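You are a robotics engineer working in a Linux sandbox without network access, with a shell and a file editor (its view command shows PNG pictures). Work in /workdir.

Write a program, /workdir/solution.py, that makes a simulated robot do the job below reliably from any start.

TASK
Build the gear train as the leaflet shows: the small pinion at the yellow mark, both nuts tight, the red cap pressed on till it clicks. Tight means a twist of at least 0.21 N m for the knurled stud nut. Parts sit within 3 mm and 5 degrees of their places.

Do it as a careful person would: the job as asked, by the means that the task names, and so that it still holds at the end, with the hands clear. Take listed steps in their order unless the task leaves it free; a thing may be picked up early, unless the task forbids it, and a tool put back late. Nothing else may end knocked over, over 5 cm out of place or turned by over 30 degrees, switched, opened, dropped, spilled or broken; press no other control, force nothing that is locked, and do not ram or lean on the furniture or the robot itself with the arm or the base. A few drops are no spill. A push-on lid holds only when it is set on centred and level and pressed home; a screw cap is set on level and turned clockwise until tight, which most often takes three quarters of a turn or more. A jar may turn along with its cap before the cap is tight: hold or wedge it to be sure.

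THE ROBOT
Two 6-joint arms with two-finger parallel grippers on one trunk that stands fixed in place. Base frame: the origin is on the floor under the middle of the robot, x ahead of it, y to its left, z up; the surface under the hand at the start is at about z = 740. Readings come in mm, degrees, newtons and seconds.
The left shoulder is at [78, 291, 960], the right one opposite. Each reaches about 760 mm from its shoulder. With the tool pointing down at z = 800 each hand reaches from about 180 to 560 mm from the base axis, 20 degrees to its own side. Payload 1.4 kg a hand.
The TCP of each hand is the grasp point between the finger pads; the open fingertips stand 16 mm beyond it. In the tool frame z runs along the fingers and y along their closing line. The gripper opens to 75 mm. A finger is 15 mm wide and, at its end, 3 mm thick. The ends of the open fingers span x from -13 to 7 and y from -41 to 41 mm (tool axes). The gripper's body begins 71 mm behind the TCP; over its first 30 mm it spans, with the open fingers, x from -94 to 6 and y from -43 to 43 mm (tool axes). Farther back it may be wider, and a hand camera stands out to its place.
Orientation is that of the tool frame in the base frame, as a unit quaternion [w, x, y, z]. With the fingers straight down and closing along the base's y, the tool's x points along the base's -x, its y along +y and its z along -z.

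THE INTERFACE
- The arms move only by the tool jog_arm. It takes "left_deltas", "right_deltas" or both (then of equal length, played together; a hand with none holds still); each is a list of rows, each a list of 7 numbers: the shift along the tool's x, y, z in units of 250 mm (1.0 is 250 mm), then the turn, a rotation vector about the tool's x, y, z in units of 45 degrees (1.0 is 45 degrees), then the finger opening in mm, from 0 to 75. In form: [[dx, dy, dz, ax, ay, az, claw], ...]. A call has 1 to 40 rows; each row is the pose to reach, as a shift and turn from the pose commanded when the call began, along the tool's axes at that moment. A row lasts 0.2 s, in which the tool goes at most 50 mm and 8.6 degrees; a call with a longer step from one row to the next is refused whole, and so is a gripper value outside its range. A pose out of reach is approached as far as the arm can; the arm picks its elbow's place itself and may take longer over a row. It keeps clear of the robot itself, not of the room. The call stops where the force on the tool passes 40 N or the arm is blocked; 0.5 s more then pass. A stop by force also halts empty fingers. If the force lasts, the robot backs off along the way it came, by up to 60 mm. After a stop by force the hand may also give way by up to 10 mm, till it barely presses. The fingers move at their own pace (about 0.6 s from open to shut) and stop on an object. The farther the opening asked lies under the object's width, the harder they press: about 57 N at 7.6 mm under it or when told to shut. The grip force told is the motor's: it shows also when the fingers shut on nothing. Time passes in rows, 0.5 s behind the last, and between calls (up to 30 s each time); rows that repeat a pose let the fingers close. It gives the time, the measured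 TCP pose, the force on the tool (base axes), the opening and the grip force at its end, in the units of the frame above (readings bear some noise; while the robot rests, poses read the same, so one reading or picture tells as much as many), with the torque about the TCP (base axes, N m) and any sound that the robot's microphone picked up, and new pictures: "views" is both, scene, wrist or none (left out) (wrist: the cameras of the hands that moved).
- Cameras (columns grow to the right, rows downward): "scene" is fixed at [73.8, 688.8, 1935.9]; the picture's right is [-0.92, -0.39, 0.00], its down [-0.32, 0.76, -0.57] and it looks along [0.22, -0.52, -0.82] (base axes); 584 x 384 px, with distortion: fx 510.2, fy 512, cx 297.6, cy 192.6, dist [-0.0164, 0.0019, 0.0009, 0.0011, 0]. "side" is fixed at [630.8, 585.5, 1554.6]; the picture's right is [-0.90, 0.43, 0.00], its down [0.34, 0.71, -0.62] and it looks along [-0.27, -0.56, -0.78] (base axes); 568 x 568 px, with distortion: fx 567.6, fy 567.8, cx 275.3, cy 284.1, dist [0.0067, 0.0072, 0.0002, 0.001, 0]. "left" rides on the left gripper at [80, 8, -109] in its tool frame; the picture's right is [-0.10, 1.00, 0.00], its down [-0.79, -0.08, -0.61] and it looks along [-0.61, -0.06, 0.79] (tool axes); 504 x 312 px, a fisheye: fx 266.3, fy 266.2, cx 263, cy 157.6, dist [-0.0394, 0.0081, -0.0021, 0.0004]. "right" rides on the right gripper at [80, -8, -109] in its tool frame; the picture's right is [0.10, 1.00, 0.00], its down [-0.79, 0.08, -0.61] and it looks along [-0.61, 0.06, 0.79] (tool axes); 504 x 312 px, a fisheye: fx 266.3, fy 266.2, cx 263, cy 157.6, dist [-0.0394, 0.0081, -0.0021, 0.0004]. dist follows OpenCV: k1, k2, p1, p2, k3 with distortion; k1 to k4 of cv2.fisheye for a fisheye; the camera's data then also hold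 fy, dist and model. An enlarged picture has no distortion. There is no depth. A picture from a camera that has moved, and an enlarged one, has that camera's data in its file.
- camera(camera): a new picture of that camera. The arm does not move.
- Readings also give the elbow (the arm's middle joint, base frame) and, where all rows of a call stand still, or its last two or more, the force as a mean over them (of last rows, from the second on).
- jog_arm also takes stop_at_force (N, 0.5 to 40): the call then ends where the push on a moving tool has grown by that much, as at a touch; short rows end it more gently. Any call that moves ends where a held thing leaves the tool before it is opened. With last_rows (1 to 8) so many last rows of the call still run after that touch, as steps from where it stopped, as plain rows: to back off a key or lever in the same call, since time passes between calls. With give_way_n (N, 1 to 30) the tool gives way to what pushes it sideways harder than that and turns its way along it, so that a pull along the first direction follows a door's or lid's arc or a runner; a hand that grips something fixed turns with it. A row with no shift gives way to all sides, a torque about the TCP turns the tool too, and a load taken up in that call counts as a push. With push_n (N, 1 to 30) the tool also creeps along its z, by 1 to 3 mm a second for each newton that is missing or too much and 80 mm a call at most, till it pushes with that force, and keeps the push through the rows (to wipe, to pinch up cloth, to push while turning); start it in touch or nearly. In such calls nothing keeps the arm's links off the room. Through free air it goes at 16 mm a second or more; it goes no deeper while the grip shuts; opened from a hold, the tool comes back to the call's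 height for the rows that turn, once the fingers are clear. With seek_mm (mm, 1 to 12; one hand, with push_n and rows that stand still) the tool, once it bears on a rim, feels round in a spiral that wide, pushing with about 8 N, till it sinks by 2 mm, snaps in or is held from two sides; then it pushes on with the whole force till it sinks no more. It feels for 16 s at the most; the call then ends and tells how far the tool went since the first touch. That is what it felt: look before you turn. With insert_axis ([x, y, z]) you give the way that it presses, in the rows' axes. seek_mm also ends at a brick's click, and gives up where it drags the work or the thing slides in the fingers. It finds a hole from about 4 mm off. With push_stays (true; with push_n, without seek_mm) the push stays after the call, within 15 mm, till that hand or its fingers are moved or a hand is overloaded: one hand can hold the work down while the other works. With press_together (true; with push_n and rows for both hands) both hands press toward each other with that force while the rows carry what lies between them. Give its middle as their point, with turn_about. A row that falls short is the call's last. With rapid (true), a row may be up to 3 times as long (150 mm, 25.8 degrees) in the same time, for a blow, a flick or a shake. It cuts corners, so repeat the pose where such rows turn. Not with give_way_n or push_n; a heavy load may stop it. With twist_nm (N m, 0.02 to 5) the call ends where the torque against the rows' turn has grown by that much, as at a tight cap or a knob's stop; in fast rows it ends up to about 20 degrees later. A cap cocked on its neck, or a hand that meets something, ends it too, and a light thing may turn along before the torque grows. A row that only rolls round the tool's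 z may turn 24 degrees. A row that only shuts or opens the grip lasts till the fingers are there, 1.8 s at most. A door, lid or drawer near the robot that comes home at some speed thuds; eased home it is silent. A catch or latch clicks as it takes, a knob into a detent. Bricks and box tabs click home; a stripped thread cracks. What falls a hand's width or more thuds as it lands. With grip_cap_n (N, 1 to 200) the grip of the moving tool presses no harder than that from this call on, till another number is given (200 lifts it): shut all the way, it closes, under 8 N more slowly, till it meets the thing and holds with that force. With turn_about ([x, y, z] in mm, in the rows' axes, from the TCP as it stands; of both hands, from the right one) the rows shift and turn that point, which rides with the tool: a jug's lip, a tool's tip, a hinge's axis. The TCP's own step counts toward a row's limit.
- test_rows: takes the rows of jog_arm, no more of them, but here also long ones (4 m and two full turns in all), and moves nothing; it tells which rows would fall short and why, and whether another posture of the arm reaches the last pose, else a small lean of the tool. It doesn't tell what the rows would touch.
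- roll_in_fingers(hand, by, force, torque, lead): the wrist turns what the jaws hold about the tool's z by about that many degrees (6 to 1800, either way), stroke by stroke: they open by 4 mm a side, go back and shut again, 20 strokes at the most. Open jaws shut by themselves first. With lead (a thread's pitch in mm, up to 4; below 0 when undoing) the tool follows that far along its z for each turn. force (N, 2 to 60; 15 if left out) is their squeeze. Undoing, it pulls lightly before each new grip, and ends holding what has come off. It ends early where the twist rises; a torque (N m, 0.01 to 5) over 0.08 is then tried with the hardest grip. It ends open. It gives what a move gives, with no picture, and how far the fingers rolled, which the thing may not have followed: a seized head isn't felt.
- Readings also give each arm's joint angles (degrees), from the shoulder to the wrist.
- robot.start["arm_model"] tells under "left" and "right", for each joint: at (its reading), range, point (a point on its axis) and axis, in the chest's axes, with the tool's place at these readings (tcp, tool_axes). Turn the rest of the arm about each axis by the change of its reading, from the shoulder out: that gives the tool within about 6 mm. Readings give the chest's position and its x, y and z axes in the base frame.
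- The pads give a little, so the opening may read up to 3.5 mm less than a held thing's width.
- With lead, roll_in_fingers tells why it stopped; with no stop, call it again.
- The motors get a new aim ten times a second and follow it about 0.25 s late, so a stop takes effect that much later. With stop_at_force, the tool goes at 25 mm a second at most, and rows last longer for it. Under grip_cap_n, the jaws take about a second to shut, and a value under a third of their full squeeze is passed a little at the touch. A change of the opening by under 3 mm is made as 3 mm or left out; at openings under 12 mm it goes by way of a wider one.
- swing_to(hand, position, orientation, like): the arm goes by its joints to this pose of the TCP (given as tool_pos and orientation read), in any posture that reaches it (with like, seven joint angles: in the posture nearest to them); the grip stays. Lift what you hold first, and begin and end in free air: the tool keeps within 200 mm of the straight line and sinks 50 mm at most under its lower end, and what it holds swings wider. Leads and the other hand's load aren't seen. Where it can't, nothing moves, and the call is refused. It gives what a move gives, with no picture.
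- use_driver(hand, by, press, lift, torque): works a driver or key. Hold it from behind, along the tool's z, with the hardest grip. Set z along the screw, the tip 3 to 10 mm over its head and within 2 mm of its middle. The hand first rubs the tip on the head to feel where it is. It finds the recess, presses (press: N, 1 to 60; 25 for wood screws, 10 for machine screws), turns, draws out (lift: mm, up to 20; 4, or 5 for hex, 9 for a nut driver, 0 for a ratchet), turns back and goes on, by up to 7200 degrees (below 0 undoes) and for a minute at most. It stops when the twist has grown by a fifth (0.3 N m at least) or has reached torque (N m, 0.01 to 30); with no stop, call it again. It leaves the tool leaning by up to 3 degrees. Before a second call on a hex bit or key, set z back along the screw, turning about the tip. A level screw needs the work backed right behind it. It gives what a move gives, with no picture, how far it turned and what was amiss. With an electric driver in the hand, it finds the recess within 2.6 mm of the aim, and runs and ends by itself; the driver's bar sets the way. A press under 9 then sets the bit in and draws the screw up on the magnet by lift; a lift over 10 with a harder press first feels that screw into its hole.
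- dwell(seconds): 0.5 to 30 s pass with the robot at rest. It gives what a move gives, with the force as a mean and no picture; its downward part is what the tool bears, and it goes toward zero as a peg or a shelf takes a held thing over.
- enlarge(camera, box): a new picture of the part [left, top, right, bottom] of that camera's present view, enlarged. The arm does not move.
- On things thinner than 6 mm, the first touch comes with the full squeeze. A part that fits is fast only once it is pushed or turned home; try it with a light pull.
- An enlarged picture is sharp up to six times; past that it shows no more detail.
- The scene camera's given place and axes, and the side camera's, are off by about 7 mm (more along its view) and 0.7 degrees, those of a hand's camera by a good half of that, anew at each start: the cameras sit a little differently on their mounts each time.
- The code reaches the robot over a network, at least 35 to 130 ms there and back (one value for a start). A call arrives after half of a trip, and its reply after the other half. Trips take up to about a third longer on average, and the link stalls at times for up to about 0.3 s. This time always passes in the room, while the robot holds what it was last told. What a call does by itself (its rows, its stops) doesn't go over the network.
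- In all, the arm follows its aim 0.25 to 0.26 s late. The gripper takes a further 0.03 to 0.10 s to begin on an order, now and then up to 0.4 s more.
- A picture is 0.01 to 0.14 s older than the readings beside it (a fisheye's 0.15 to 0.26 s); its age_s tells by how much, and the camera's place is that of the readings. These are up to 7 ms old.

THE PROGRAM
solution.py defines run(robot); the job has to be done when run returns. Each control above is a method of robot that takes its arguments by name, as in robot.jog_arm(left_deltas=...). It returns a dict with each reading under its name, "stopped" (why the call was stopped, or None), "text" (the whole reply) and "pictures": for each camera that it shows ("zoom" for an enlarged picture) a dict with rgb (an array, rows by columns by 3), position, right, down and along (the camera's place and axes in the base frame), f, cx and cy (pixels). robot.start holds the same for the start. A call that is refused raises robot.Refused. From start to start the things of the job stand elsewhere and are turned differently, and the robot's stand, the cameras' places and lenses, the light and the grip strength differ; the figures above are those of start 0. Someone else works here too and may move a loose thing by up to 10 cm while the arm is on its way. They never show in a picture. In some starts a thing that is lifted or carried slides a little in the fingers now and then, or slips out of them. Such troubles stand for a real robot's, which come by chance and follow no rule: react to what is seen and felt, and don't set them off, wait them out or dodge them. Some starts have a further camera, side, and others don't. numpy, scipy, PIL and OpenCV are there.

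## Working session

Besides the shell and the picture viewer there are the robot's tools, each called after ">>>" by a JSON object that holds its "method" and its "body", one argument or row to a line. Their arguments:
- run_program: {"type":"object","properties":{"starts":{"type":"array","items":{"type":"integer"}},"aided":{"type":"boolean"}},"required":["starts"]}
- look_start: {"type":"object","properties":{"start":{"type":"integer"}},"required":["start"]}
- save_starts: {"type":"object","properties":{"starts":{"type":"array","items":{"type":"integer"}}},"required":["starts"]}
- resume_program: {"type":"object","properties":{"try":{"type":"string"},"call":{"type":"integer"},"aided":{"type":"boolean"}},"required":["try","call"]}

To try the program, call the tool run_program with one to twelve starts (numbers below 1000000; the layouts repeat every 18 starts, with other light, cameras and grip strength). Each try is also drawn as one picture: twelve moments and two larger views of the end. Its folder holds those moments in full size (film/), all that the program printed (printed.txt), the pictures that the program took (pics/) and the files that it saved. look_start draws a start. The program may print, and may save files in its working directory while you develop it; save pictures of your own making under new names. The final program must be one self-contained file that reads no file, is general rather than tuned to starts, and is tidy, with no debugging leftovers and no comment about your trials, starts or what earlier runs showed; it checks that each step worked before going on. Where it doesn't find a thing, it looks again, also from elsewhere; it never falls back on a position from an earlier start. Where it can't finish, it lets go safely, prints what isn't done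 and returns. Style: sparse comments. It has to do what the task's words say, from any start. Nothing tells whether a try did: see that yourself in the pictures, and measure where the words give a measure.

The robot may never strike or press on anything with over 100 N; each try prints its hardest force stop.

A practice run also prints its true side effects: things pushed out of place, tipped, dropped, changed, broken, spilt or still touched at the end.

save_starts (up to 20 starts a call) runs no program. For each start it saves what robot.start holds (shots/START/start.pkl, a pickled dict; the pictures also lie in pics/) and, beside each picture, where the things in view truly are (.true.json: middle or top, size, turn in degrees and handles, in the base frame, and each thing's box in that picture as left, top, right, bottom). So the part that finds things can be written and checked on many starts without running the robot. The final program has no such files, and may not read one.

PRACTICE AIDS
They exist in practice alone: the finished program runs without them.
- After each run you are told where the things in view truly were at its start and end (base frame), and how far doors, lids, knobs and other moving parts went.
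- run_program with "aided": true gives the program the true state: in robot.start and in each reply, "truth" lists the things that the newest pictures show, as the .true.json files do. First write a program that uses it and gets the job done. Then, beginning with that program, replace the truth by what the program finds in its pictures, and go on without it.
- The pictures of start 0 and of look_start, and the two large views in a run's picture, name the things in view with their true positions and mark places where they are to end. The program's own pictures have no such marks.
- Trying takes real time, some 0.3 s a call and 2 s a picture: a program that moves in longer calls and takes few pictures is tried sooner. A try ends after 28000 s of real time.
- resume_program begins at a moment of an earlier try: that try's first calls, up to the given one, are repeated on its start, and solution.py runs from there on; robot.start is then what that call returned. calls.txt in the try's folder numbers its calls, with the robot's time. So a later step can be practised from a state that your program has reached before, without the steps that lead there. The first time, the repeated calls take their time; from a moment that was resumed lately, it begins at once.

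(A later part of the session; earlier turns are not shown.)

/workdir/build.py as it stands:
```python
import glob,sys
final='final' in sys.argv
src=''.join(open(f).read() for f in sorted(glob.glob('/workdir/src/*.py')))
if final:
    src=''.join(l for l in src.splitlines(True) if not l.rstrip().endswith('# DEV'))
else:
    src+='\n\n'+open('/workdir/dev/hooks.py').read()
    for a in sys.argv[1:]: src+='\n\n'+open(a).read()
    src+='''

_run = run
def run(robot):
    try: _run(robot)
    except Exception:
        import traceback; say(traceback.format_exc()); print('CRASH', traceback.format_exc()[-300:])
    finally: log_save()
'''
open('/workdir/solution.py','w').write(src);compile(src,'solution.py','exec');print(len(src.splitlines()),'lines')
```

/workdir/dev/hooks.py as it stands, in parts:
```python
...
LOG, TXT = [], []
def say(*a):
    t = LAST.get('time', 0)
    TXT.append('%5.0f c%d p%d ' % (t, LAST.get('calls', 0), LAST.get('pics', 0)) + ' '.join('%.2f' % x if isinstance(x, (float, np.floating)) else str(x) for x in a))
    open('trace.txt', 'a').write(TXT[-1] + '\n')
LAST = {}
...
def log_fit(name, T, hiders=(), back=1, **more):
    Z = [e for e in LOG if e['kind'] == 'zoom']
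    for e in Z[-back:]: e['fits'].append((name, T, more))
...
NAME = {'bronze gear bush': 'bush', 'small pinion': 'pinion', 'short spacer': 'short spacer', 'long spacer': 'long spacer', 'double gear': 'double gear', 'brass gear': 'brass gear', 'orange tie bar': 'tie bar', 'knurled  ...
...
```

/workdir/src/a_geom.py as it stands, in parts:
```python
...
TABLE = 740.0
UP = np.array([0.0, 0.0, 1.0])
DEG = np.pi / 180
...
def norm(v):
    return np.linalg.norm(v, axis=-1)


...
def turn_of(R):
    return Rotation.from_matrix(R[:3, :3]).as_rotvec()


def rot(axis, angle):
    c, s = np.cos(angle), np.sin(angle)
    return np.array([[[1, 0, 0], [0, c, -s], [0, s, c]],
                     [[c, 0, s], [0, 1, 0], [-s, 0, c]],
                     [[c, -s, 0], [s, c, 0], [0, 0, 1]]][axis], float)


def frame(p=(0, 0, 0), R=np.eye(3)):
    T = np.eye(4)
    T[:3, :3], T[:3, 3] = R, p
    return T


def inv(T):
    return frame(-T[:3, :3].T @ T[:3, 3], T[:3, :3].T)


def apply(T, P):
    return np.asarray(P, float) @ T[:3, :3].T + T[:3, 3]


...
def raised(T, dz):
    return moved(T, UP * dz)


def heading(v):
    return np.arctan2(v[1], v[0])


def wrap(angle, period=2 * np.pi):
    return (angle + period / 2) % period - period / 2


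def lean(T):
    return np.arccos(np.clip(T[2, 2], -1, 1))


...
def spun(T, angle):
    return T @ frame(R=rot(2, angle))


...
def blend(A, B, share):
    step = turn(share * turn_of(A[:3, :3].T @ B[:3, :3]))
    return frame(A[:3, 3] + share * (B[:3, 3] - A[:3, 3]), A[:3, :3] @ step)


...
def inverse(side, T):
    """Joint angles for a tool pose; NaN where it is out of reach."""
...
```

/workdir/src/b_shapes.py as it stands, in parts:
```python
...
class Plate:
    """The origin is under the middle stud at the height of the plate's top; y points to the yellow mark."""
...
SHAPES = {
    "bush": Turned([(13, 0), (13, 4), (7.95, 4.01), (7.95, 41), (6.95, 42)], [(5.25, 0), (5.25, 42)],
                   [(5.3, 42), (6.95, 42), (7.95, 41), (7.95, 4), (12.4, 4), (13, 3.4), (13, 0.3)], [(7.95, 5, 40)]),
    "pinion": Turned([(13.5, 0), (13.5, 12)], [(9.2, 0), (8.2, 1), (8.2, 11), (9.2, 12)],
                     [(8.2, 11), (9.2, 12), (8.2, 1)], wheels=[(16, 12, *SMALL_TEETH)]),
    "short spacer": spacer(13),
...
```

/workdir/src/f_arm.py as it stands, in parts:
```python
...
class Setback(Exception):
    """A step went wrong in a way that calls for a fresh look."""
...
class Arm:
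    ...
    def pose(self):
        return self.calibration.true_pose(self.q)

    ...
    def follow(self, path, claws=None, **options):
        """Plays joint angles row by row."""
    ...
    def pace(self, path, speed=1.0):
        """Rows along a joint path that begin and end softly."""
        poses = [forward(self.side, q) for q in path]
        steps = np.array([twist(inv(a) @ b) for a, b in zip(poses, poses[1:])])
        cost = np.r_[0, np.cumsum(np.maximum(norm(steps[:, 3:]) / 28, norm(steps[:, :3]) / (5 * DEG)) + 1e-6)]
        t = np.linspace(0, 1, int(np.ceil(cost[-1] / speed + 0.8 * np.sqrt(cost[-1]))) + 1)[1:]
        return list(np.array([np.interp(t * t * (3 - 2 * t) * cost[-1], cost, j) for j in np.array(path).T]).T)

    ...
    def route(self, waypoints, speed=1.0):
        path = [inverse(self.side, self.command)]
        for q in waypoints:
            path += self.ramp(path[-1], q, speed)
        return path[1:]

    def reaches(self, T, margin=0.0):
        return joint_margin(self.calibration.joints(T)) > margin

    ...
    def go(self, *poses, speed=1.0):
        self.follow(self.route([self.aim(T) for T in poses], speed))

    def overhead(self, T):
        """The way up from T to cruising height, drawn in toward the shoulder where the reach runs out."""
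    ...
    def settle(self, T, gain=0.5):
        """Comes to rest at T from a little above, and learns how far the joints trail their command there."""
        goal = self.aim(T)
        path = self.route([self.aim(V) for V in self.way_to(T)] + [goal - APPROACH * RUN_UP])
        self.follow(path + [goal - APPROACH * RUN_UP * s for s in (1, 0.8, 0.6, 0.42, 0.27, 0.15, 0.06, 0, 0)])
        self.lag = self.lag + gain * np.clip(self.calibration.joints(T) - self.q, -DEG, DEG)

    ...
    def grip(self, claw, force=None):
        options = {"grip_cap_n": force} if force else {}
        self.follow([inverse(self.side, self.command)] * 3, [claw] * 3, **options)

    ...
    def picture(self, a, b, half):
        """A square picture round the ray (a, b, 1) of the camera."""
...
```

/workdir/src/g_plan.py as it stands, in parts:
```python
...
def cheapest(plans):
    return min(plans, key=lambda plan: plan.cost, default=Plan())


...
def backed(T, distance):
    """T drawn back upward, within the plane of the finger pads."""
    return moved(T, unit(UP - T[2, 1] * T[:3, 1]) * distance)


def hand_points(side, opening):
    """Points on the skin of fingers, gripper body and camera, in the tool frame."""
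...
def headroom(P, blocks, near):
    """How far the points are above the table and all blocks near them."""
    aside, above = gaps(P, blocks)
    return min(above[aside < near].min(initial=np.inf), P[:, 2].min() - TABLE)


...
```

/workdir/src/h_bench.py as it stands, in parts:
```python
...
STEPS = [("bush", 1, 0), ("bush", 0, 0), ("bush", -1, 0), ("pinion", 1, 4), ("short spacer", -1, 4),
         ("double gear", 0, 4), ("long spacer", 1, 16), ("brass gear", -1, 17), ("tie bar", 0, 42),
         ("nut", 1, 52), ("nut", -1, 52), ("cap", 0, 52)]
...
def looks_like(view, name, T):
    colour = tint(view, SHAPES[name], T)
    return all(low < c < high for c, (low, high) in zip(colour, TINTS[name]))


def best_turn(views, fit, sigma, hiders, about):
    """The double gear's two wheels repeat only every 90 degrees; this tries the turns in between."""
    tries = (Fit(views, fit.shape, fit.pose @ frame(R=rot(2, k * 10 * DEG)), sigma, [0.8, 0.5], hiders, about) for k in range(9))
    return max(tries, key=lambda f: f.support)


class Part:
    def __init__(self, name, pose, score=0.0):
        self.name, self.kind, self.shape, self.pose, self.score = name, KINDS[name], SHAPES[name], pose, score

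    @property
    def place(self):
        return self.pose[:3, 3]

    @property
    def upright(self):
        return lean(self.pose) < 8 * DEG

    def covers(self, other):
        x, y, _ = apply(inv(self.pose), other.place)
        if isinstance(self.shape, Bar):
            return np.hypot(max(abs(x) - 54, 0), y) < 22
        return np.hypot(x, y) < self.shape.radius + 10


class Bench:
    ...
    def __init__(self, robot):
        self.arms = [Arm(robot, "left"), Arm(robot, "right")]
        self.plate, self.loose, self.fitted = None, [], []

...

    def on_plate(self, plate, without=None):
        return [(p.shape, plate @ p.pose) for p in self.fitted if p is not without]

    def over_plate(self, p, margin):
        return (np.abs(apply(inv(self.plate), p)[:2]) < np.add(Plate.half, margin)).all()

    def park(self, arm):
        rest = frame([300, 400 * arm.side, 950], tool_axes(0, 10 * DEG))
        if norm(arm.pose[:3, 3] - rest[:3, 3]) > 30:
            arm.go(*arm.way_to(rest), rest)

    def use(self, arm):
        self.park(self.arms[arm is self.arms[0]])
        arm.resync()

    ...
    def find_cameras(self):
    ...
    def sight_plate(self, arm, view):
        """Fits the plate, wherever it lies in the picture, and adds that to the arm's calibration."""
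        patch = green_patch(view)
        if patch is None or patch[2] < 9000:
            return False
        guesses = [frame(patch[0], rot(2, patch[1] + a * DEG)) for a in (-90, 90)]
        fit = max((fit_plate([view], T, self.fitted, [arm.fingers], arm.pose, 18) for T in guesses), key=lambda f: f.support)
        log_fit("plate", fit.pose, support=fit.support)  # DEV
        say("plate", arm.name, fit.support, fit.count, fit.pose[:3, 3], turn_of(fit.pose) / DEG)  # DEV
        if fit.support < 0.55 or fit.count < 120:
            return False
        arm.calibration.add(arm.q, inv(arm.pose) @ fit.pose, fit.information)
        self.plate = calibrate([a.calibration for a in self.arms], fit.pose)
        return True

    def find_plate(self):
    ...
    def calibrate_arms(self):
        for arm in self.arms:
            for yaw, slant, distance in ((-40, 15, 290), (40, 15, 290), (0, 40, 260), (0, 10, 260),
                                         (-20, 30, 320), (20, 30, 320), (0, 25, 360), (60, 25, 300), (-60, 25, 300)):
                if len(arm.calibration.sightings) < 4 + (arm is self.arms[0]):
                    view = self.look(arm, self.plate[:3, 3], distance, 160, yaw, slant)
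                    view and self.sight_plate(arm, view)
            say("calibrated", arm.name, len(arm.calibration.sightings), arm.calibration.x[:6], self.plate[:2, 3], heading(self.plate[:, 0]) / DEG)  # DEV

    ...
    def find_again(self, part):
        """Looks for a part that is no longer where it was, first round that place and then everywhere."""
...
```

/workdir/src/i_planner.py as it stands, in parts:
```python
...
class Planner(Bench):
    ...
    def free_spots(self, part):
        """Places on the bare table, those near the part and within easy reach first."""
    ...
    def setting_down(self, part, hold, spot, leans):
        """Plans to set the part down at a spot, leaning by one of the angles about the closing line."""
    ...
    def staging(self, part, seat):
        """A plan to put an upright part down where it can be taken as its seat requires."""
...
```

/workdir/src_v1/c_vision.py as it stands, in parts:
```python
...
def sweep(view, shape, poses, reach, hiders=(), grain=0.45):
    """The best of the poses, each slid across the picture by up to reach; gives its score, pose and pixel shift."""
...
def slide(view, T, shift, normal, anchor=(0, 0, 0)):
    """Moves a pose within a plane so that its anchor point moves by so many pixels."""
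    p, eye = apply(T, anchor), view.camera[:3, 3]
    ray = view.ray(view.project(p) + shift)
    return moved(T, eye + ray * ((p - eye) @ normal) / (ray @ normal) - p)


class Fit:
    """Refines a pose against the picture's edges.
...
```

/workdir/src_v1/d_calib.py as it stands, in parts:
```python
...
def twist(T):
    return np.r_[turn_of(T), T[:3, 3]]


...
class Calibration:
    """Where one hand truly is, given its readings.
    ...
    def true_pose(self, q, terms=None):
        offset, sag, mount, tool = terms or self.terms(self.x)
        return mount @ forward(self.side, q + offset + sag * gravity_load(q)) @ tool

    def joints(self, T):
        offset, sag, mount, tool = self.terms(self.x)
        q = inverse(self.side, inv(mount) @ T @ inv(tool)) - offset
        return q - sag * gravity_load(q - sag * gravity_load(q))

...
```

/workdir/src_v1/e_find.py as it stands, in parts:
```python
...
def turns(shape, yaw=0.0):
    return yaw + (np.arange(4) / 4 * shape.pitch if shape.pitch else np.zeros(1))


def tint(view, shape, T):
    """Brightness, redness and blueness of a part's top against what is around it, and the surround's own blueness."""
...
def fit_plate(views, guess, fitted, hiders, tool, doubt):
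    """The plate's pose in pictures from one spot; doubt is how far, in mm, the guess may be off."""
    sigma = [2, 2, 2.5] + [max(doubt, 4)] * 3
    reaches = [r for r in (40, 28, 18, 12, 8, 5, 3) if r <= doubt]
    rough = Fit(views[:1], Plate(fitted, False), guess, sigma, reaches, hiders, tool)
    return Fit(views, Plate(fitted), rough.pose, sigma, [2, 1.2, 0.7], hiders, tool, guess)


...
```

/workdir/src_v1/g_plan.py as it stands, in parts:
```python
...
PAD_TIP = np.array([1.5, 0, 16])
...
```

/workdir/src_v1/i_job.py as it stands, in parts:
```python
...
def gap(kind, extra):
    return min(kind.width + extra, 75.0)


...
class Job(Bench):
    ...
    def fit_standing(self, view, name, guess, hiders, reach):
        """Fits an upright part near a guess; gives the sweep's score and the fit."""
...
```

```bash
cd /workdir && cat > src/j_hands.py <<'E'


# ---------------------------------------------------------------- handling parts

SQUEEZE = 45


class Handler(Planner):
    """in_hand is the arm, the part and its pose in the tool frame for as long as a part is being carried."""
    in_hand = None

    def see_loose(self, arm, part):
        """Measures where a part lies that is under the hand."""
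        shape = part.shape
        view = arm.view(apply(part.pose, UP * shape.height / 2), shape.radius + 28)
        hiders = [arm.fingers] + self.around(part)
        score, fit = fit_standing(view, part.name, part.pose, hiders, 16)
        log_fit(part.name, fit.pose, score=score, support=fit.support, what="loose")  # DEV
        say("loose", part.name, score, fit.support, (fit.pose - part.pose)[:3, 3], fit.pose[2, 3] - TABLE, tint(view, part.shape, fit.pose)[:3])  # DEV
        if score < 0.12 or fit.support < 0.45 or not looks_like(view, part.name, fit.pose):
            part.lost = True
            raise Setback(f"the {part.name} is not where it was seen")
        return upright(fit.pose)

    def pick(self, part, plan):
        """Takes a loose part; gives its pose in the hand."""
        arm, before = plan.arm, part.pose
        self.use(arm)
        askew = abs(plan.pick[:3, 1] @ before[:3, 0]) if part.name == "tie bar" else 0
        arm.claw = part.kind.gap(22 + 35 * askew)
        tips = apply(plan.pick, PAD_TIP)
        rise = max(30, 10 - headroom(tips[None], self.blocks(), 70), TABLE + 53 - tips[2])
        arm.settle(backed(plan.pick, rise))
        part.pose = self.see_loose(arm, part)
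        spin = wrap(heading((inv(before) @ part.pose)[:, 0]), {"tie bar": 360, "pinion": 22.5, "double gear": 22.5}.get(part.name, 1e-6) * DEG)
        if norm(part.place - before[:3, 3]) > 12 or abs(spin) > 15 * DEG:
            raise Setback(f"the {part.name} lies otherwise than planned for")
        T = spun(part.pose, spin - heading((inv(before) @ part.pose)[:, 0])) @ inv(before) @ plan.pick
        for allowed in (1.2, 1.6, 2.0):
            miss = twist(inv(backed(T, rise)) @ arm.pose)
            if norm(miss[3:]) + 25 * norm(miss[:3]) > allowed + 0.3:
                arm.settle(backed(T, rise))
        arm.step([backed(T, rise * s) for s in (0.9, 0.72, 0.5, 0.3, 0.15, 0.05, 0, 0, 0)])
        say("at grasp", twist(inv(T) @ arm.pose)[3:], arm.force)  # DEV
        part.lost = True
        arm.grip(0, SQUEEZE if part.name != "cap" else 25)
        say("gripped", arm.opening, arm.reply[arm.name + "_grasp_force"], twist(inv(T) @ arm.pose)[3:])  # DEV
        if not -5 < arm.opening - part.kind.width < 5 + 40 * askew:
            raise Setback(f"the {part.name} was missed")
        held = inv(arm.pose) @ part.pose
        held[1, 3] = (inv(T) @ part.pose)[1, 3]
        self.in_hand, arm.load = (arm, part, held), part.kind.weight
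        return held

    def check_hold(self, arm, part):
        if arm.opening < part.kind.width - 6:
            raise Setback(f"the {part.name} slipped out of the hand")

    def carry(self, arm, part, held, goal):
        """Takes the held part to just over a tool pose, no higher than is needed to clear things on the way."""
        points = np.vstack([apply(held, part.shape.skin), hand_points(arm.side, arm.opening)])
        blocks, change = self.blocks(part), arm.calibration.joints(goal) - arm.q
        if np.isnan(change).any():
            raise Setback("a pose is out of reach")
        poses = [arm.calibration.true_pose(arm.q + s * change) for s in np.linspace(0, 1, 40)]
        places = np.array([T[:3, 3] for T in poses])
        z = places[:, 2] + [24 - headroom(apply(T, points), blocks, 14) for T in poses]
        z[[0, -1]] = np.maximum(z, places[:, 2])[[0, -1]]
        way = np.r_[0, np.cumsum(norm(np.diff(places[:, :2], axis=0)))]
        z = (z - np.abs(way[:, None] - way)).max(1)
        z = np.minimum(np.maximum.accumulate(z), np.maximum.accumulate(z[::-1])[::-1])
        path = [arm.aim(V) for T, h in zip(poses, z) for V in [raised(T, h - T[2, 3])] if arm.reaches(V)]
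        if len(path) < 2:
            raise Setback("there is no way to carry the " + part.name)
        arm.follow(arm.route(path[:1]) + arm.pace(path))
        self.check_hold(arm, part)

    def let_go(self, arm, part, rise=45):
        """Relaxes, opens the fingers and draws back."""
        here, self.in_hand, arm.load = arm.pose, None, 0.0
        arm.step([blend(arm.calibration.true_pose(inverse(arm.side, arm.command)), here, s) for s in (0.3, 0.6, 0.85, 1, 1)])
        arm.grip(min(arm.opening + 13, 75))
        arm.go([V for V in (backed(here, h) for h in range(rise, -1, -5)) if arm.reaches(V, -DEG)][0], speed=0.5)

    def set_down(self, arm, part, held, place):
        self.carry(arm, part, held, place)
        arm.settle(raised(place, 20))
        arm.step([raised(place, h) for h in (17, 13, 9, 5, 2, -1, -4, -4)])
        part.pose = arm.pose @ held
        self.let_go(arm, part, 55)

    def see_held(self, arm, part, held):
        """Measures anew how the part lies in the hand; gives that pose and the picture."""
        shape, guess, tool = part.shape, arm.pose @ held, arm.pose
        view = arm.view(apply(guess, UP * (shape.height / 2 - 4)), max(shape.radius, shape.height / 2) + 14)
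        hiders, spins = [arm.fingers], wrap(turns(shape), shape.pitch or 1)
        for reach, shifts, tips in ((8, (-2, 0, 2), (0,)), (14, (-8, -4, 0, 4, 8), range(-24, 25, 6))):
            poses = [spun(tool @ frame(UP * d, rot(1, t * DEG)) @ held, a) for a in spins for d in shifts for t in tips]
            score, T, shift = sweep(view, shape, poses, reach, hiders)
            T = slide(view, T, shift, view.camera[:3, 2], UP * shape.height * 0.6)
            axes = Rotation.from_matrix(np.c_[np.cross(tool[:3, 1], T[:3, 2]), tool[:3, 1], T[:3, 2]]).as_matrix()
            sigma = [0.7, 2.5, 8 if shape.pitch else 1.5 if shape.period else 0.01, 4, 2, 4]
            fit = Fit([view], shape, T, sigma, [2, 1.2, 0.8, 0.5, 0.4], hiders, frame(apply(T, UP * shape.height / 2), axes))
            new = inv(tool) @ fit.pose
            log_fit(part.name, fit.pose, score=score, support=fit.support, what="held")  # DEV
            say("held", part.name, score, fit.support, (new - held)[:3, 3], turn_of(new @ inv(held)) / DEG, arm.opening)  # DEV
            if score > 0.14 and fit.support > 0.75:
                break
        if score < 0.1 or fit.support < 0.5:
            raise Setback(f"the {part.name} does not lie in the hand as it should")
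        self.in_hand = arm, part, new
        return new, view

    def see_plate(self, arm, guess, hiders=(), close=()):
        """The plate's pose as this hand sees it from here."""
        view = arm.view(apply(guess, UP * 10), 135)
        fit = fit_plate([view, *close], guess, self.fitted, [arm.fingers, *hiders], arm.pose, 8)
        log_fit("plate", fit.pose, back=1 + len(close), support=fit.support)  # DEV
        say("plate", fit.support, fit.count, (fit.pose - guess)[:3, 3], turn_of(fit.pose @ inv(guess)) / DEG)  # DEV
        if fit.support < 0.45 or fit.count < 60:
            self.plate_lost = True
            raise Setback("the plate is not where it was seen")
        return fit.pose

    def line_up(self, arm, part, held, seat, hover):
        """Brings the held part to hover over its seat; gives the plate as this hand sees it, the seat and the hold."""
        plate = self.plate
        for attempt in range(6):
            target = plate @ raised(seat, hover) @ inv(held)
            arm.settle(target)
            self.check_hold(arm, part)
            before, (held, close) = held, self.see_held(arm, part, held)
            if part.name != "tie bar":
                seat = spun(seat, heading((inv(before) @ held)[:, 0]))
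            plate = self.see_plate(arm, plate, [(part.shape, arm.pose @ held)], [close])
            off = inv(plate @ seat) @ arm.pose @ held
            say("off", off[:3, 3] - UP * hover, off[:2, 2] / DEG, heading(off[:, 0]) / DEG, "miss", twist(inv(target) @ arm.pose)[3:], arm.lag / DEG)  # DEV
            error = norm(off[:2, 3]) + (52 * abs(heading(off[:, 0])) if part.name == "tie bar" else 0)
            if error < 0.6 + 0.2 * attempt and lean(off) < 1.5 * DEG:
                break
        return plate, seat, held

    def height(self, arm, seat, held):
        off = inv(seat) @ arm.pose @ held
        say("   at", off[:3, 3], off[:2, 2] / DEG, arm.force)  # DEV
        return off[2, 3]

    def wriggle(self, arm, seat, held, height):
        """Rubs a part that is held up to and fro across its stud, under a light push, and turns it a little."""
        t = np.linspace(0, 1, 39)
        side = 3.5 * np.sin(6 * np.pi * t) * np.interp(t, [0, 0.3, 1], [0.4, 1, 1])
        pushes = np.c_[side * np.cos(np.pi * t), side * np.sin(np.pi * t), -2.5 + 0 * t]
        arm.step([spun(raised(seat, height), a) @ inv(held) for a in 5 * DEG * np.sin(4 * np.pi * t)], pushes)

    def slide_on(self, arm, seat, held, ledges, end):
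        """Lowers the held part past the heights at which it may catch, down to end; tells whether it got there."""
        last = self.height(arm, seat, held)
        for aim, limit in [(h - 9, h - 4) for h in ledges if h - 4 > end + 2] + [(end - 6, end + 1.9)]:
            heights = np.linspace(last, aim, 2 + int(abs(last - aim) / 4))[1:]
            arm.step([raised(seat, h) @ inv(held) for h in [*heights, aim]])
            last, now = aim, self.height(arm, seat, held)
            if now > limit:
                say("WRIGGLE", aim)  # DEV
                self.wriggle(arm, seat, held, now)
                arm.step([raised(seat, aim) @ inv(held)] * 2)
                if self.height(arm, seat, held) > limit:
                    return False
        return True

    def see_seated(self, arm, part, plate, seat):
        """How far a part that was let go on its stud lies off its seat, as seen from just above."""
        view = arm.view(apply(plate @ seat, UP * part.shape.height / 2), part.shape.radius + 22)
        plate = self.see_plate(arm, plate, [(part.shape, plate @ seat)], [view])
        score, fit = fit_standing(view, part.name, plate @ seat, [arm.fingers, (Plate(self.fitted), plate)], 5)
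        off = inv(plate @ seat) @ fit.pose
        log_fit(part.name, fit.pose, back=2, score=score, support=fit.support, what="seated")  # DEV
        say("SEATED", part.name, score, fit.support, off[:3, 3], off[:2, 2] / DEG, heading(off[:, 0]) / DEG)  # DEV
        return off
E
cat > src/k_job.py <<'E'


# ---------------------------------------------------------------- the job

THREAD, PITCH = 9.0, 1.5


class GiveUp(Exception):
    pass


class Job(Handler):
    def screw_down(self, arm, part, seat, held):
        pass

    def press_home(self, arm, part, seat, held):
        pass

    def mount(self, part, plan, seat):
        """Takes a part, slides it onto its stud, fastens it where that is asked for, and lets go."""
        arm, held = plan.arm, self.pick(part, plan)
        stud, z = round(seat[1, 3] / 52), seat[2, 3]
        top = (Plate.studs[1] if part.name == "tie bar" else Plate.studs[stud]) - z
        ledges = {"bush": [top], "tie bar": [top], "double gear": [42 - z, 16 - z], "nut": [], "cap": []}.get(part.name, [42 - z])
        end = {"nut": THREAD, "cap": 5}.get(part.name, 0)
        if part.name != "tie bar":
            seat = frame(seat[:3, 3], upright(inv(self.plate) @ plan.place @ held)[:3, :3])
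        self.carry(arm, part, held, self.plate @ raised(seat, top + 5) @ inv(held))
        for attempt in range(5):
            plate, seat, held = self.line_up(arm, part, held, seat, top + 5)
            if self.slide_on(arm, plate @ seat, held, ledges, end):
                break
            arm.go(plate @ raised(seat, top + 12) @ inv(held), speed=0.4)
            seat = spun(seat, 0.37 * part.shape.pitch)
        else:
            raise Setback(f"the {part.name} would not go onto its stud")
        self.in_hand, part.pose = None, plate @ seat
        checkpoint(self, part=part, arm=arm, plate=plate, seat=seat, held=held)  # DEV
        if part.name == "nut":
            self.screw_down(arm, part, plate @ seat, held)
        if part.name == "cap":
            self.press_home(arm, part, plate @ seat, held)
        self.let_go(arm, part)
        off = self.see_seated(arm, part, plate, seat)
        self.loose.remove(part)
        part.pose, part.lost = seat, False
        self.fitted.append(part)

    def recover(self):
        """After a setback: puts down what is still held, opens both hands and lifts them clear."""
        if self.in_hand:
            arm, part, held = self.in_hand
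            if arm.opening > part.kind.width - 6 and "left the tool" not in str(arm.reply["stopped"]):
                part.pose = arm.pose @ held
                hold = Plan(0, arm, arm.pose)
                plan = cheapest(p for spot in self.free_spots(part)[:12] for p in self.setting_down(part, hold, spot, [0]))
                if plan.cost < np.inf:
                    self.set_down(arm, part, held, plan.place)
            else:
                part.pose = frame([*arm.pose[:2, 3], TABLE])
        self.in_hand = None
        for arm in self.arms:
            arm.load = 0.0
            if arm.claw < 10:
                arm.grip(min(max(arm.opening + 13, 40), 75))
            if arm.overhead(arm.pose):
                arm.go(*arm.overhead(arm.pose), speed=0.6)

    def do_step(self, name, stud, z):
        seat = frame([0, 52 * stud, z], rot(2, -90 * DEG))
        for attempt in range(14):
            try:
                if attempt:
                    self.recover()
                for part in [p for p in self.loose if p.lost and p.name == name]:
                    self.find_again(part)
                parts = [p for p in self.loose if p.name == name]
                if not parts:
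                    raise GiveUp(f"no {name} was found")
                plan, part = min(((self.plan(p, seat), p) for p in parts), key=lambda o: o[0].cost)
                if plan.cost < np.inf:
                    say("PLAN", name, plan.cost, plan.arm.name, np.degrees(plan.arm.calibration.joints(plan.pick)), np.degrees(plan.arm.calibration.joints(plan.place)))  # DEV
                    return self.mount(part, plan, seat)
                plan = self.staging(part, seat)
                if plan.cost == np.inf:
                    raise GiveUp(f"the {name} is out of reach")
                say("STAGE", name, plan.arm.name, plan.place[:3, 3])  # DEV
                self.set_down(plan.arm, part, self.pick(part, plan), plan.place)
            except Setback as setback:
                say("SETBACK", setback)  # DEV
                print(f"{name}: {str(setback)[:70]}")
        raise GiveUp(f"the {name} could not be fitted")
E
python - <<'E'
s=open('/workdir/src/h_bench.py').read()
s=s.replace('''class Part:
''','''def fit_standing(view, name, guess, hiders, reach):
    """Fits an upright part near a guess; gives the sweep's score and the fit."""
    shape = SHAPES[name]
    spins = [a * DEG + f for a in range(-6, 7, 2) for f in (0, np.pi)] if name == "tie bar" else turns(shape)
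    score, T, shift = sweep(view, shape, [spun(raised(guess, dz), a) for a in spins for dz in (-3, 0, 3)], reach, hiders)
    T = slide(view, T, shift, UP, UP * shape.height * 0.7)
    sigma = [0.7, 0.7, 10 if shape.period else 0.01, 20, 20, 2.5]
    prior = frame([*T[:2, 3], guess[2, 3]], T[:3, :3])
    fit = Fit([view], shape, T, sigma, [2, 1.2, 0.8, 0.5][name != "tie bar":], hiders, prior=prior)
    return score, best_turn([view], fit, sigma, hiders, frame(fit.pose[:3, 3])) if name == "double gear" else fit


class Part:
    lost = False

''')
s=s.replace('''    def on_plate(self, plate, without=None):
        return [(p.shape, plate @ p.pose) for p in self.fitted if p is not without]
''','''    def around(self, part):
        """The things near a loose part that may hide some of it."""
        near = [(p.shape, p.pose) for p in self.loose if p is not part and not p.lost and norm(p.place - part.place) < 100]
        return near + [(Plate(self.fitted), self.plate)] * int(self.over_plate(part.place, 40))
''')
s=s.replace("self.plate, self.loose, self.fitted = None, [], []","self.plate, self.plate_lost, self.loose, self.fitted = None, False, [], []")
open('/workdir/src/h_bench.py','w').write(s)
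E
cat >> dev/hooks.py <<'E'
def checkpoint(job, **more):
    P = lambda p: dict(name=p.name, pose=p.pose, lost=p.lost)
    st = dict(plate=job.plate, loose=[P(p) for p in job.loose], fitted=[P(p) for p in job.fitted], last=dict(LAST, truth=None),
              arms=[dict({k: v for k, v in a.__dict__.items() if k not in ('robot', 'calibration', 'reply')}, x=a.calibration.x, sightings=a.calibration.sightings) for a in job.arms])
    for a in st['arms']: a['lens'] = dict(a['lens'], rgb=a['lens']['rgb'].shape)
    st['more'] = {k: ('part', job.loose.index(v)) if isinstance(v, Part) else ('arm', job.arms.index(v)) if isinstance(v, Arm) else v for k, v in more.items()}
    pickle.dump(st, open('state_%d.pkl' % LAST['calls'], 'wb')); say('checkpoint', LAST['calls'])
def restore(robot, blob):
    import base64
    st = pickle.loads(base64.b64decode(blob)); job = Job.__new__(Job); job.plate_lost = False; LAST.update(st['last'])
    def P(d): p = Part(d['name'], d['pose']); p.lost = d['lost']; return p
    job.plate, job.loose, job.fitted, job.arms = st['plate'], [P(d) for d in st['loose']], [P(d) for d in st['fitted']], []
    for d in st['arms']:
        a = Arm.__new__(Arm); a.__dict__.update(d); a.robot = robot; a.calibration = Calibration(a.side); a.calibration.x, a.calibration.sightings = d['x'], d['sightings']
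        a.lens['rgb'] = np.zeros(a.lens['rgb']); a.reply = robot.start; job.arms.append(a)
    return job, {k: (job.loose if v[0] == 'part' else job.arms)[v[1]] if isinstance(v, tuple) else v for k, v in st['more'].items()}
E
python - <<'E'
s=open('/workdir/build.py').read()
s=s.replace("    for a in sys.argv[1:]: src+='\\n\\n'+open(a).read()","    for a in sys.argv[1:]: src+='\\n\\n'+(open(a).read() if a.endswith('.py') else 'STATE = %r'%__import__('base64').b64encode(open(a,'rb').read()))")
open('/workdir/build.py','w').write(s)
E
cat > dev/x3.py <<'E'
def quick(robot):
    b = Job(robot); truth = robot.start['truth']
    LOG.append(dict(kind='start', truth=truth))
    b.find_cameras(); b.find_plate(); b.calibrate_arms()
    C = [t['centre'] for t in truth if 'quad' in t['name']][0]; G = frame([*b.plate[:2, 3], 0], b.plate[:3, :3]) @ inv(frame([*C[:2], 0]))
    b.loose = [Part(NAME[t['name']], G @ frame([*t['centre'][:2], TABLE], rot(2, t['yaw'] * DEG))) for t in truth if t['name'] in NAME]
    return b

def screw_down(self, arm, part, seat, held):
    def tool(h, a): return spun(raised(seat, h), a) @ inv(held)
    def state(tag):
        off = inv(seat) @ arm.pose @ held
        say('   nut', tag, off[:3, 3], 'spin %.1f' % (heading(off[:, 0]) / DEG), 'tq', arm.torque, 'f', arm.force, 'j7lag %.2f' % ((inverse(arm.side, arm.command) - arm.q)[5] / DEG), arm.opening, arm.reply[arm.name + '_grasp_force'])
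    turned, start = 0, 0
    for k in range(40):
        h = max(THREAD - PITCH * turned / (2 * np.pi), 0)
        A = list(np.linspace(start, -STROKE, 2 + int((start + STROKE) / (6.5 * DEG)))[1:]) + [-STROKE] * 2
        arm.step([tool(h, a) for a in A], [-3 * UP] * len(A), grip_cap_n=20); turned += start + STROKE; start = STROKE
        state('stroke %d h %.1f' % (k, h)); tq = arm.torque
        A = [-STROKE] * 3 + list(np.linspace(-STROKE, STROKE, 13)[1:]) + [STROKE] * 4
        arm.step([tool(h, a) for a in A], claws=[0, 40, 40] + [40] * 13 + [0] * 3)
        state('regrip')
        if tq > 0.17: break
    checkpoint(self, part=part, arm=arm, seat=seat, held=held)
    for a in np.linspace(STROKE, 0, 9)[1:]:
        arm.step([tool(0, a)] * 3); state('slow')
    print('nut strokes', k)
Job.screw_down = screw_down

def press_home(self, arm, part, seat, held):
    h = self.height(arm, seat, held); last = 2
    for f in (4, 6, 9, 12, 16, 20, 25, 30, 35):
        arm.step([raised(seat, h) @ inv(held)] * 4, [-x * UP for x in (last * .6 + f * .4, last * .2 + f * .8, f, f)]); last = f
        say('cap', f, arm.opening); self.height(arm, seat, held)
        if 'click' in arm.reply['text']: print('click at', f); break
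    arm.step([raised(seat, 0) @ inv(held)] * 6, [-x * UP for x in np.linspace(last, 0, 6)]); self.height(arm, seat, held)
Job.press_home = press_home

def run(robot):
    b = quick(robot)
    try:
        for step in STEPS: b.do_step(*step)
    except GiveUp as e: print('GIVE UP', e)
    for a in b.arms: b.park(a)
E
python build.py dev/x3.py
```

```text
1589 lines
```

>>> {"method": "run_program", "body": {
  "starts": [19,31,35,22],
  "aided": true
}}

```text
start 19: the program ran to its end; ended at 1287 s after 469 calls; force stops 0; side effects: none; picture: runs/017_start19/film.png
truly, at the start (base frame, mm): bronze gear bush middle [243.0, 338.0, 761.0], turned -56.0 degrees; bronze gear bush middle [254.0, 77.0, 761.0], turned -40.0 degrees; bronze gear bush middle [253.0, 285.0, 761.0], turned 18.0 degrees; small pinion middle [338.0, 226.0, 746.0], turned 132.0 degrees; short spacer middle [450.0, 16.0, 746.0], turned -11.0 degrees; long spacer middle [461.0, 121.0, 752.0], turned 171.0 degrees; double gear middle [294.0, -203.0, 758.0], turned -141.0 degrees; brass gear middle [291.0, -344.0, 752.0], turned -7.0 degrees; orange tie bar middle [398.0, -276.0, 745.0], turned -87.0 degrees; knurled stud nut middle [507.0, 161.0, 749.0], turned -91.0 degrees; knurled stud nut middle [416.0, 237.0, 749.0], turned 2.0 degrees; red dust cap middle [471.0, -198.0, 748.0], turned -13.0 degrees; green gear quadrant middle [355.0, 0.0, 784.0], turned -90.0 degrees
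truly, at the end (base frame, mm): bronze gear bush middle [355.0, -52.0, 783.0], turned 171.0 degrees; bronze gear bush middle [355.0, 52.0, 783.0], turned -23.0 degrees; bronze gear bush middle [355.0, 0.0, 783.0], turned 40.0 degrees; small pinion middle [356.0, 52.0, 772.0], turned 102.0 degrees; short spacer middle [355.0, -52.0, 772.0], turned -36.0 degrees; long spacer middle [355.0, 53.0, 790.0], turned 157.0 degrees; double gear middle [355.0, 0.0, 784.0], turned -111.0 degrees; brass gear middle [355.0, -52.0, 791.0], turned 93.0 degrees; orange tie bar middle [355.0, 0.0, 809.0], turned -91.0 degrees; knurled stud nut middle [355.0, -52.0, 823.0], turned 176.0 degrees; knurled stud nut middle [355.0, 52.0, 823.0], turned -55.0 degrees; red dust cap middle [355.0, 0.0, 822.0], turned 23.0 degrees; leaflet middle [603.0, -96.0, 873.0], turned -91.0 degrees; green gear quadrant middle [355.0, 0.0, 784.0], turned -90.0 degrees
bush: the bush is not where it was seen
nut strokes 33
nut strokes 39

start 31: the program ran to its end; ended at 1178 s after 459 calls; force stops 0; side effects: none; picture: runs/017_start31/film.png
truly, at the start (base frame, mm): bronze gear bush middle [460.0, 288.0, 761.0], turned 150.0 degrees; bronze gear bush middle [253.0, 132.0, 761.0], turned 161.0 degrees; bronze gear bush middle [224.0, 203.0, 761.0], turned 115.0 degrees; small pinion middle [343.0, 291.0, 746.0], turned 161.0 degrees; short spacer middle [450.0, 234.0, 746.0], turned 137.0 degrees; long spacer middle [435.0, 375.0, 752.0], turned -13.0 degrees; double gear middle [318.0, -107.0, 758.0], turned 176.0 degrees; brass gear middle [279.0, -222.0, 752.0], turned -58.0 degrees; orange tie bar middle [493.0, -36.0, 745.0], turned -79.0 degrees; knurled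 stud nut middle [532.0, 236.0, 749.0], turned 9.0 degrees; knurled stud nut middle [562.0, 358.0, 749.0], turned -108.0 degrees; red dust cap middle [407.0, -118.0, 748.0], turned -2.0 degrees; green gear quadrant middle [355.0, 100.0, 784.0], turned -90.0 degrees; leaflet middle [699.0, 80.0, 873.0], turned -98.0 degrees
truly, at the end (base frame, mm): bronze gear bush middle [355.0, 152.0, 783.0], turned 125.0 degrees; bronze gear bush middle [355.0, 100.0, 783.0], turned -167.0 degrees; bronze gear bush middle [355.0, 48.0, 783.0], turned 160.0 degrees; small pinion middle [355.0, 152.0, 772.0], turned 162.0 degrees; short spacer middle [355.0, 48.0, 772.0], turned 104.0 degrees; long spacer middle [355.0, 152.0, 790.0], turned -78.0 degrees; double gear middle [355.0, 100.0, 784.0], turned -167.0 degrees; brass gear middle [355.0, 48.0, 791.0], turned -20.0 degrees; orange tie bar middle [355.0, 100.0, 809.0], turned -91.0 degrees; knurled stud nut middle [355.0, 48.0, 823.0], turned -47.0 degrees; knurled stud nut middle [355.0, 152.0, 823.0], turned -160.0 degrees; red dust cap middle [355.0, 100.0, 822.0], turned 12.0 degrees; green gear quadrant middle [355.0, 100.0, 784.0], turned -90.0 degrees
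long spacer: stopped in row 12 (left hand): the held thing left the tool; the comma
brass gear: stopped in row 10 (right hand): the held thing left the tool; the comm
nut strokes 30
nut strokes 27

start 35: the program ran to its end; ended at 2599 s after 1278 calls; force stops 0; side effects: gear nut0 is still touched; picture: runs/017_start35/film.png
truly, at the start (base frame, mm): bronze gear bush middle [310.0, 22.0, 761.0], turned 69.0 degrees; bronze gear bush middle [527.0, -17.0, 761.0], turned 179.0 degrees; bronze gear bush middle [576.0, 86.0, 761.0], turned 155.0 degrees; small pinion middle [350.0, 179.0, 746.0], turned -146.0 degrees; short spacer middle [539.0, 289.0, 746.0], turned -29.0 degrees; long spacer middle [568.0, 171.0, 752.0], turned 44.0 degrees; double gear middle [360.0, -180.0, 758.0], turned 95.0 degrees; brass gear middle [307.0, -304.0, 752.0], turned 106.0 degrees; orange tie bar middle [485.0, -372.0, 745.0], turned -121.0 degrees; knurled stud nut middle [553.0, 33.0, 749.0], turned -164.0 degrees; knurled stud nut middle [516.0, 189.0, 749.0], turned 21.0 degrees; red dust cap middle [512.0, -232.0, 748.0], turned 34.0 degrees; green gear quadrant middle [405.0, 0.0, 784.0], turned -90.0 degrees
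truly, at the end (base frame, mm): bronze gear bush middle [405.0, 52.0, 783.0], turned 73.0 degrees; bronze gear bush middle [405.0, -52.0, 783.0], turned 180.0 degrees; bronze gear bush middle [405.0, 0.0, 783.0], turned 132.0 degrees; small pinion middle [405.0, 52.0, 772.0], turned -157.0 degrees; short spacer middle [405.0, -52.0, 772.0], turned -17.0 degrees; long spacer middle [405.0, 52.0, 790.0], turned 11.0 degrees; double gear middle [405.0, 0.0, 784.0], turned 134.0 degrees; brass gear middle [405.0, -52.0, 791.0], turned 136.0 degrees; orange tie bar middle [406.0, 0.0, 809.0], turned -90.0 degrees; knurled stud nut middle [309.0, 395.0, 928.0], turned -134.0 degrees; knurled stud nut middle [405.0, 52.0, 823.0], turned -30.0 degrees; red dust cap middle [512.0, -232.0, 748.0], turned 34.0 degrees
short spacer: the short spacer is not where it was seen
nut: stopped in row 3 (left hand): the held thing left the tool; the comman
nut: the nut would not go onto its stud
nut: the nut would not go onto its stud
nut: the nut would not go onto its stud
nut: the nut would not go onto its stud
nut: the nut would not go onto its stud
nut: the nut would not go onto its stud
nut: the nut would not go onto its stud
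nut: the nut would not go onto its stud
nut: the nut would not go onto its stud
nut: the nut would not go onto its stud
nut: the nut would not go onto its stud
nut: the nut would not go onto its stud
nut: the nut would not go onto its stud
GIVE UP the nut could not be fitted

start 22: the program ran to its end; ended at 2523 s after 1193 calls; force stops 0; side effects: gear nut0 is still touched; picture: runs/017_start22/film.png
truly, at the start (base frame, mm): bronze gear bush middle [594.0, 261.0, 761.0], turned 93.0 degrees; bronze gear bush middle [312.0, -21.0, 761.0], turned -85.0 degrees; bronze gear bush middle [302.0, 179.0, 761.0], turned -141.0 degrees; small pinion middle [528.0, 64.0, 746.0], turned 143.0 degrees; short spacer middle [256.0, 232.0, 746.0], turned 6.0 degrees; long spacer middle [507.0, 276.0, 752.0], turned -58.0 degrees; double gear middle [335.0, -245.0, 758.0], turned -66.0 degrees; brass gear middle [414.0, -373.0, 752.0], turned -173.0 degrees; orange tie bar middle [556.0, -382.0, 745.0], turned -153.0 degrees; knurled stud nut middle [596.0, 17.0, 749.0], turned -129.0 degrees; knurled stud nut middle [511.0, 128.0, 749.0], turned 104.0 degrees; red dust cap middle [566.0, -171.0, 748.0], turned -19.0 degrees; green gear quadrant middle [405.0, -50.0, 784.0], turned -90.0 degrees
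truly, at the end (base frame, mm): bronze gear bush middle [406.0, 2.0, 783.0], turned 57.0 degrees; bronze gear bush middle [405.0, -102.0, 783.0], turned -113.0 degrees; bronze gear bush middle [405.0, -50.0, 783.0], turned -162.0 degrees; small pinion middle [406.0, 2.0, 772.0], turned 142.0 degrees; short spacer middle [405.0, -102.0, 772.0], turned 22.0 degrees; long spacer middle [406.0, 2.0, 790.0], turned -86.0 degrees; double gear middle [405.0, -50.0, 784.0], turned -28.0 degrees; brass gear middle [406.0, -102.0, 791.0], turned -112.0 degrees; orange tie bar middle [405.0, -50.0, 809.0], turned -90.0 degrees; knurled stud nut middle [305.0, 398.0, 927.0], turned -105.0 degrees; knurled stud nut middle [405.0, 2.0, 823.0], turned 66.0 degrees; red dust cap middle [566.0, -171.0, 748.0], turned -19.0 degrees; green gear quadrant middle [405.0, -50.0, 784.0], turned -90.0 degrees
nut: stopped in row 3 (left hand): the held thing left the tool; the comman
nut: the nut would not go onto its stud
nut: the nut would not go onto its stud
nut: the nut would not go onto its stud
nut: the nut would not go onto its stud
nut: the nut would not go onto its stud
nut: the nut would not go onto its stud
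nut: the nut would not go onto its stud
nut: the nut would not go onto its stud
nut: the nut would not go onto its stud
nut: the nut would not go onto its stud
nut: the nut would not go onto its stud
nut: the nut would not go onto its stud
nut: the nut would not go onto its stud
GIVE UP the nut could not be fitted
```

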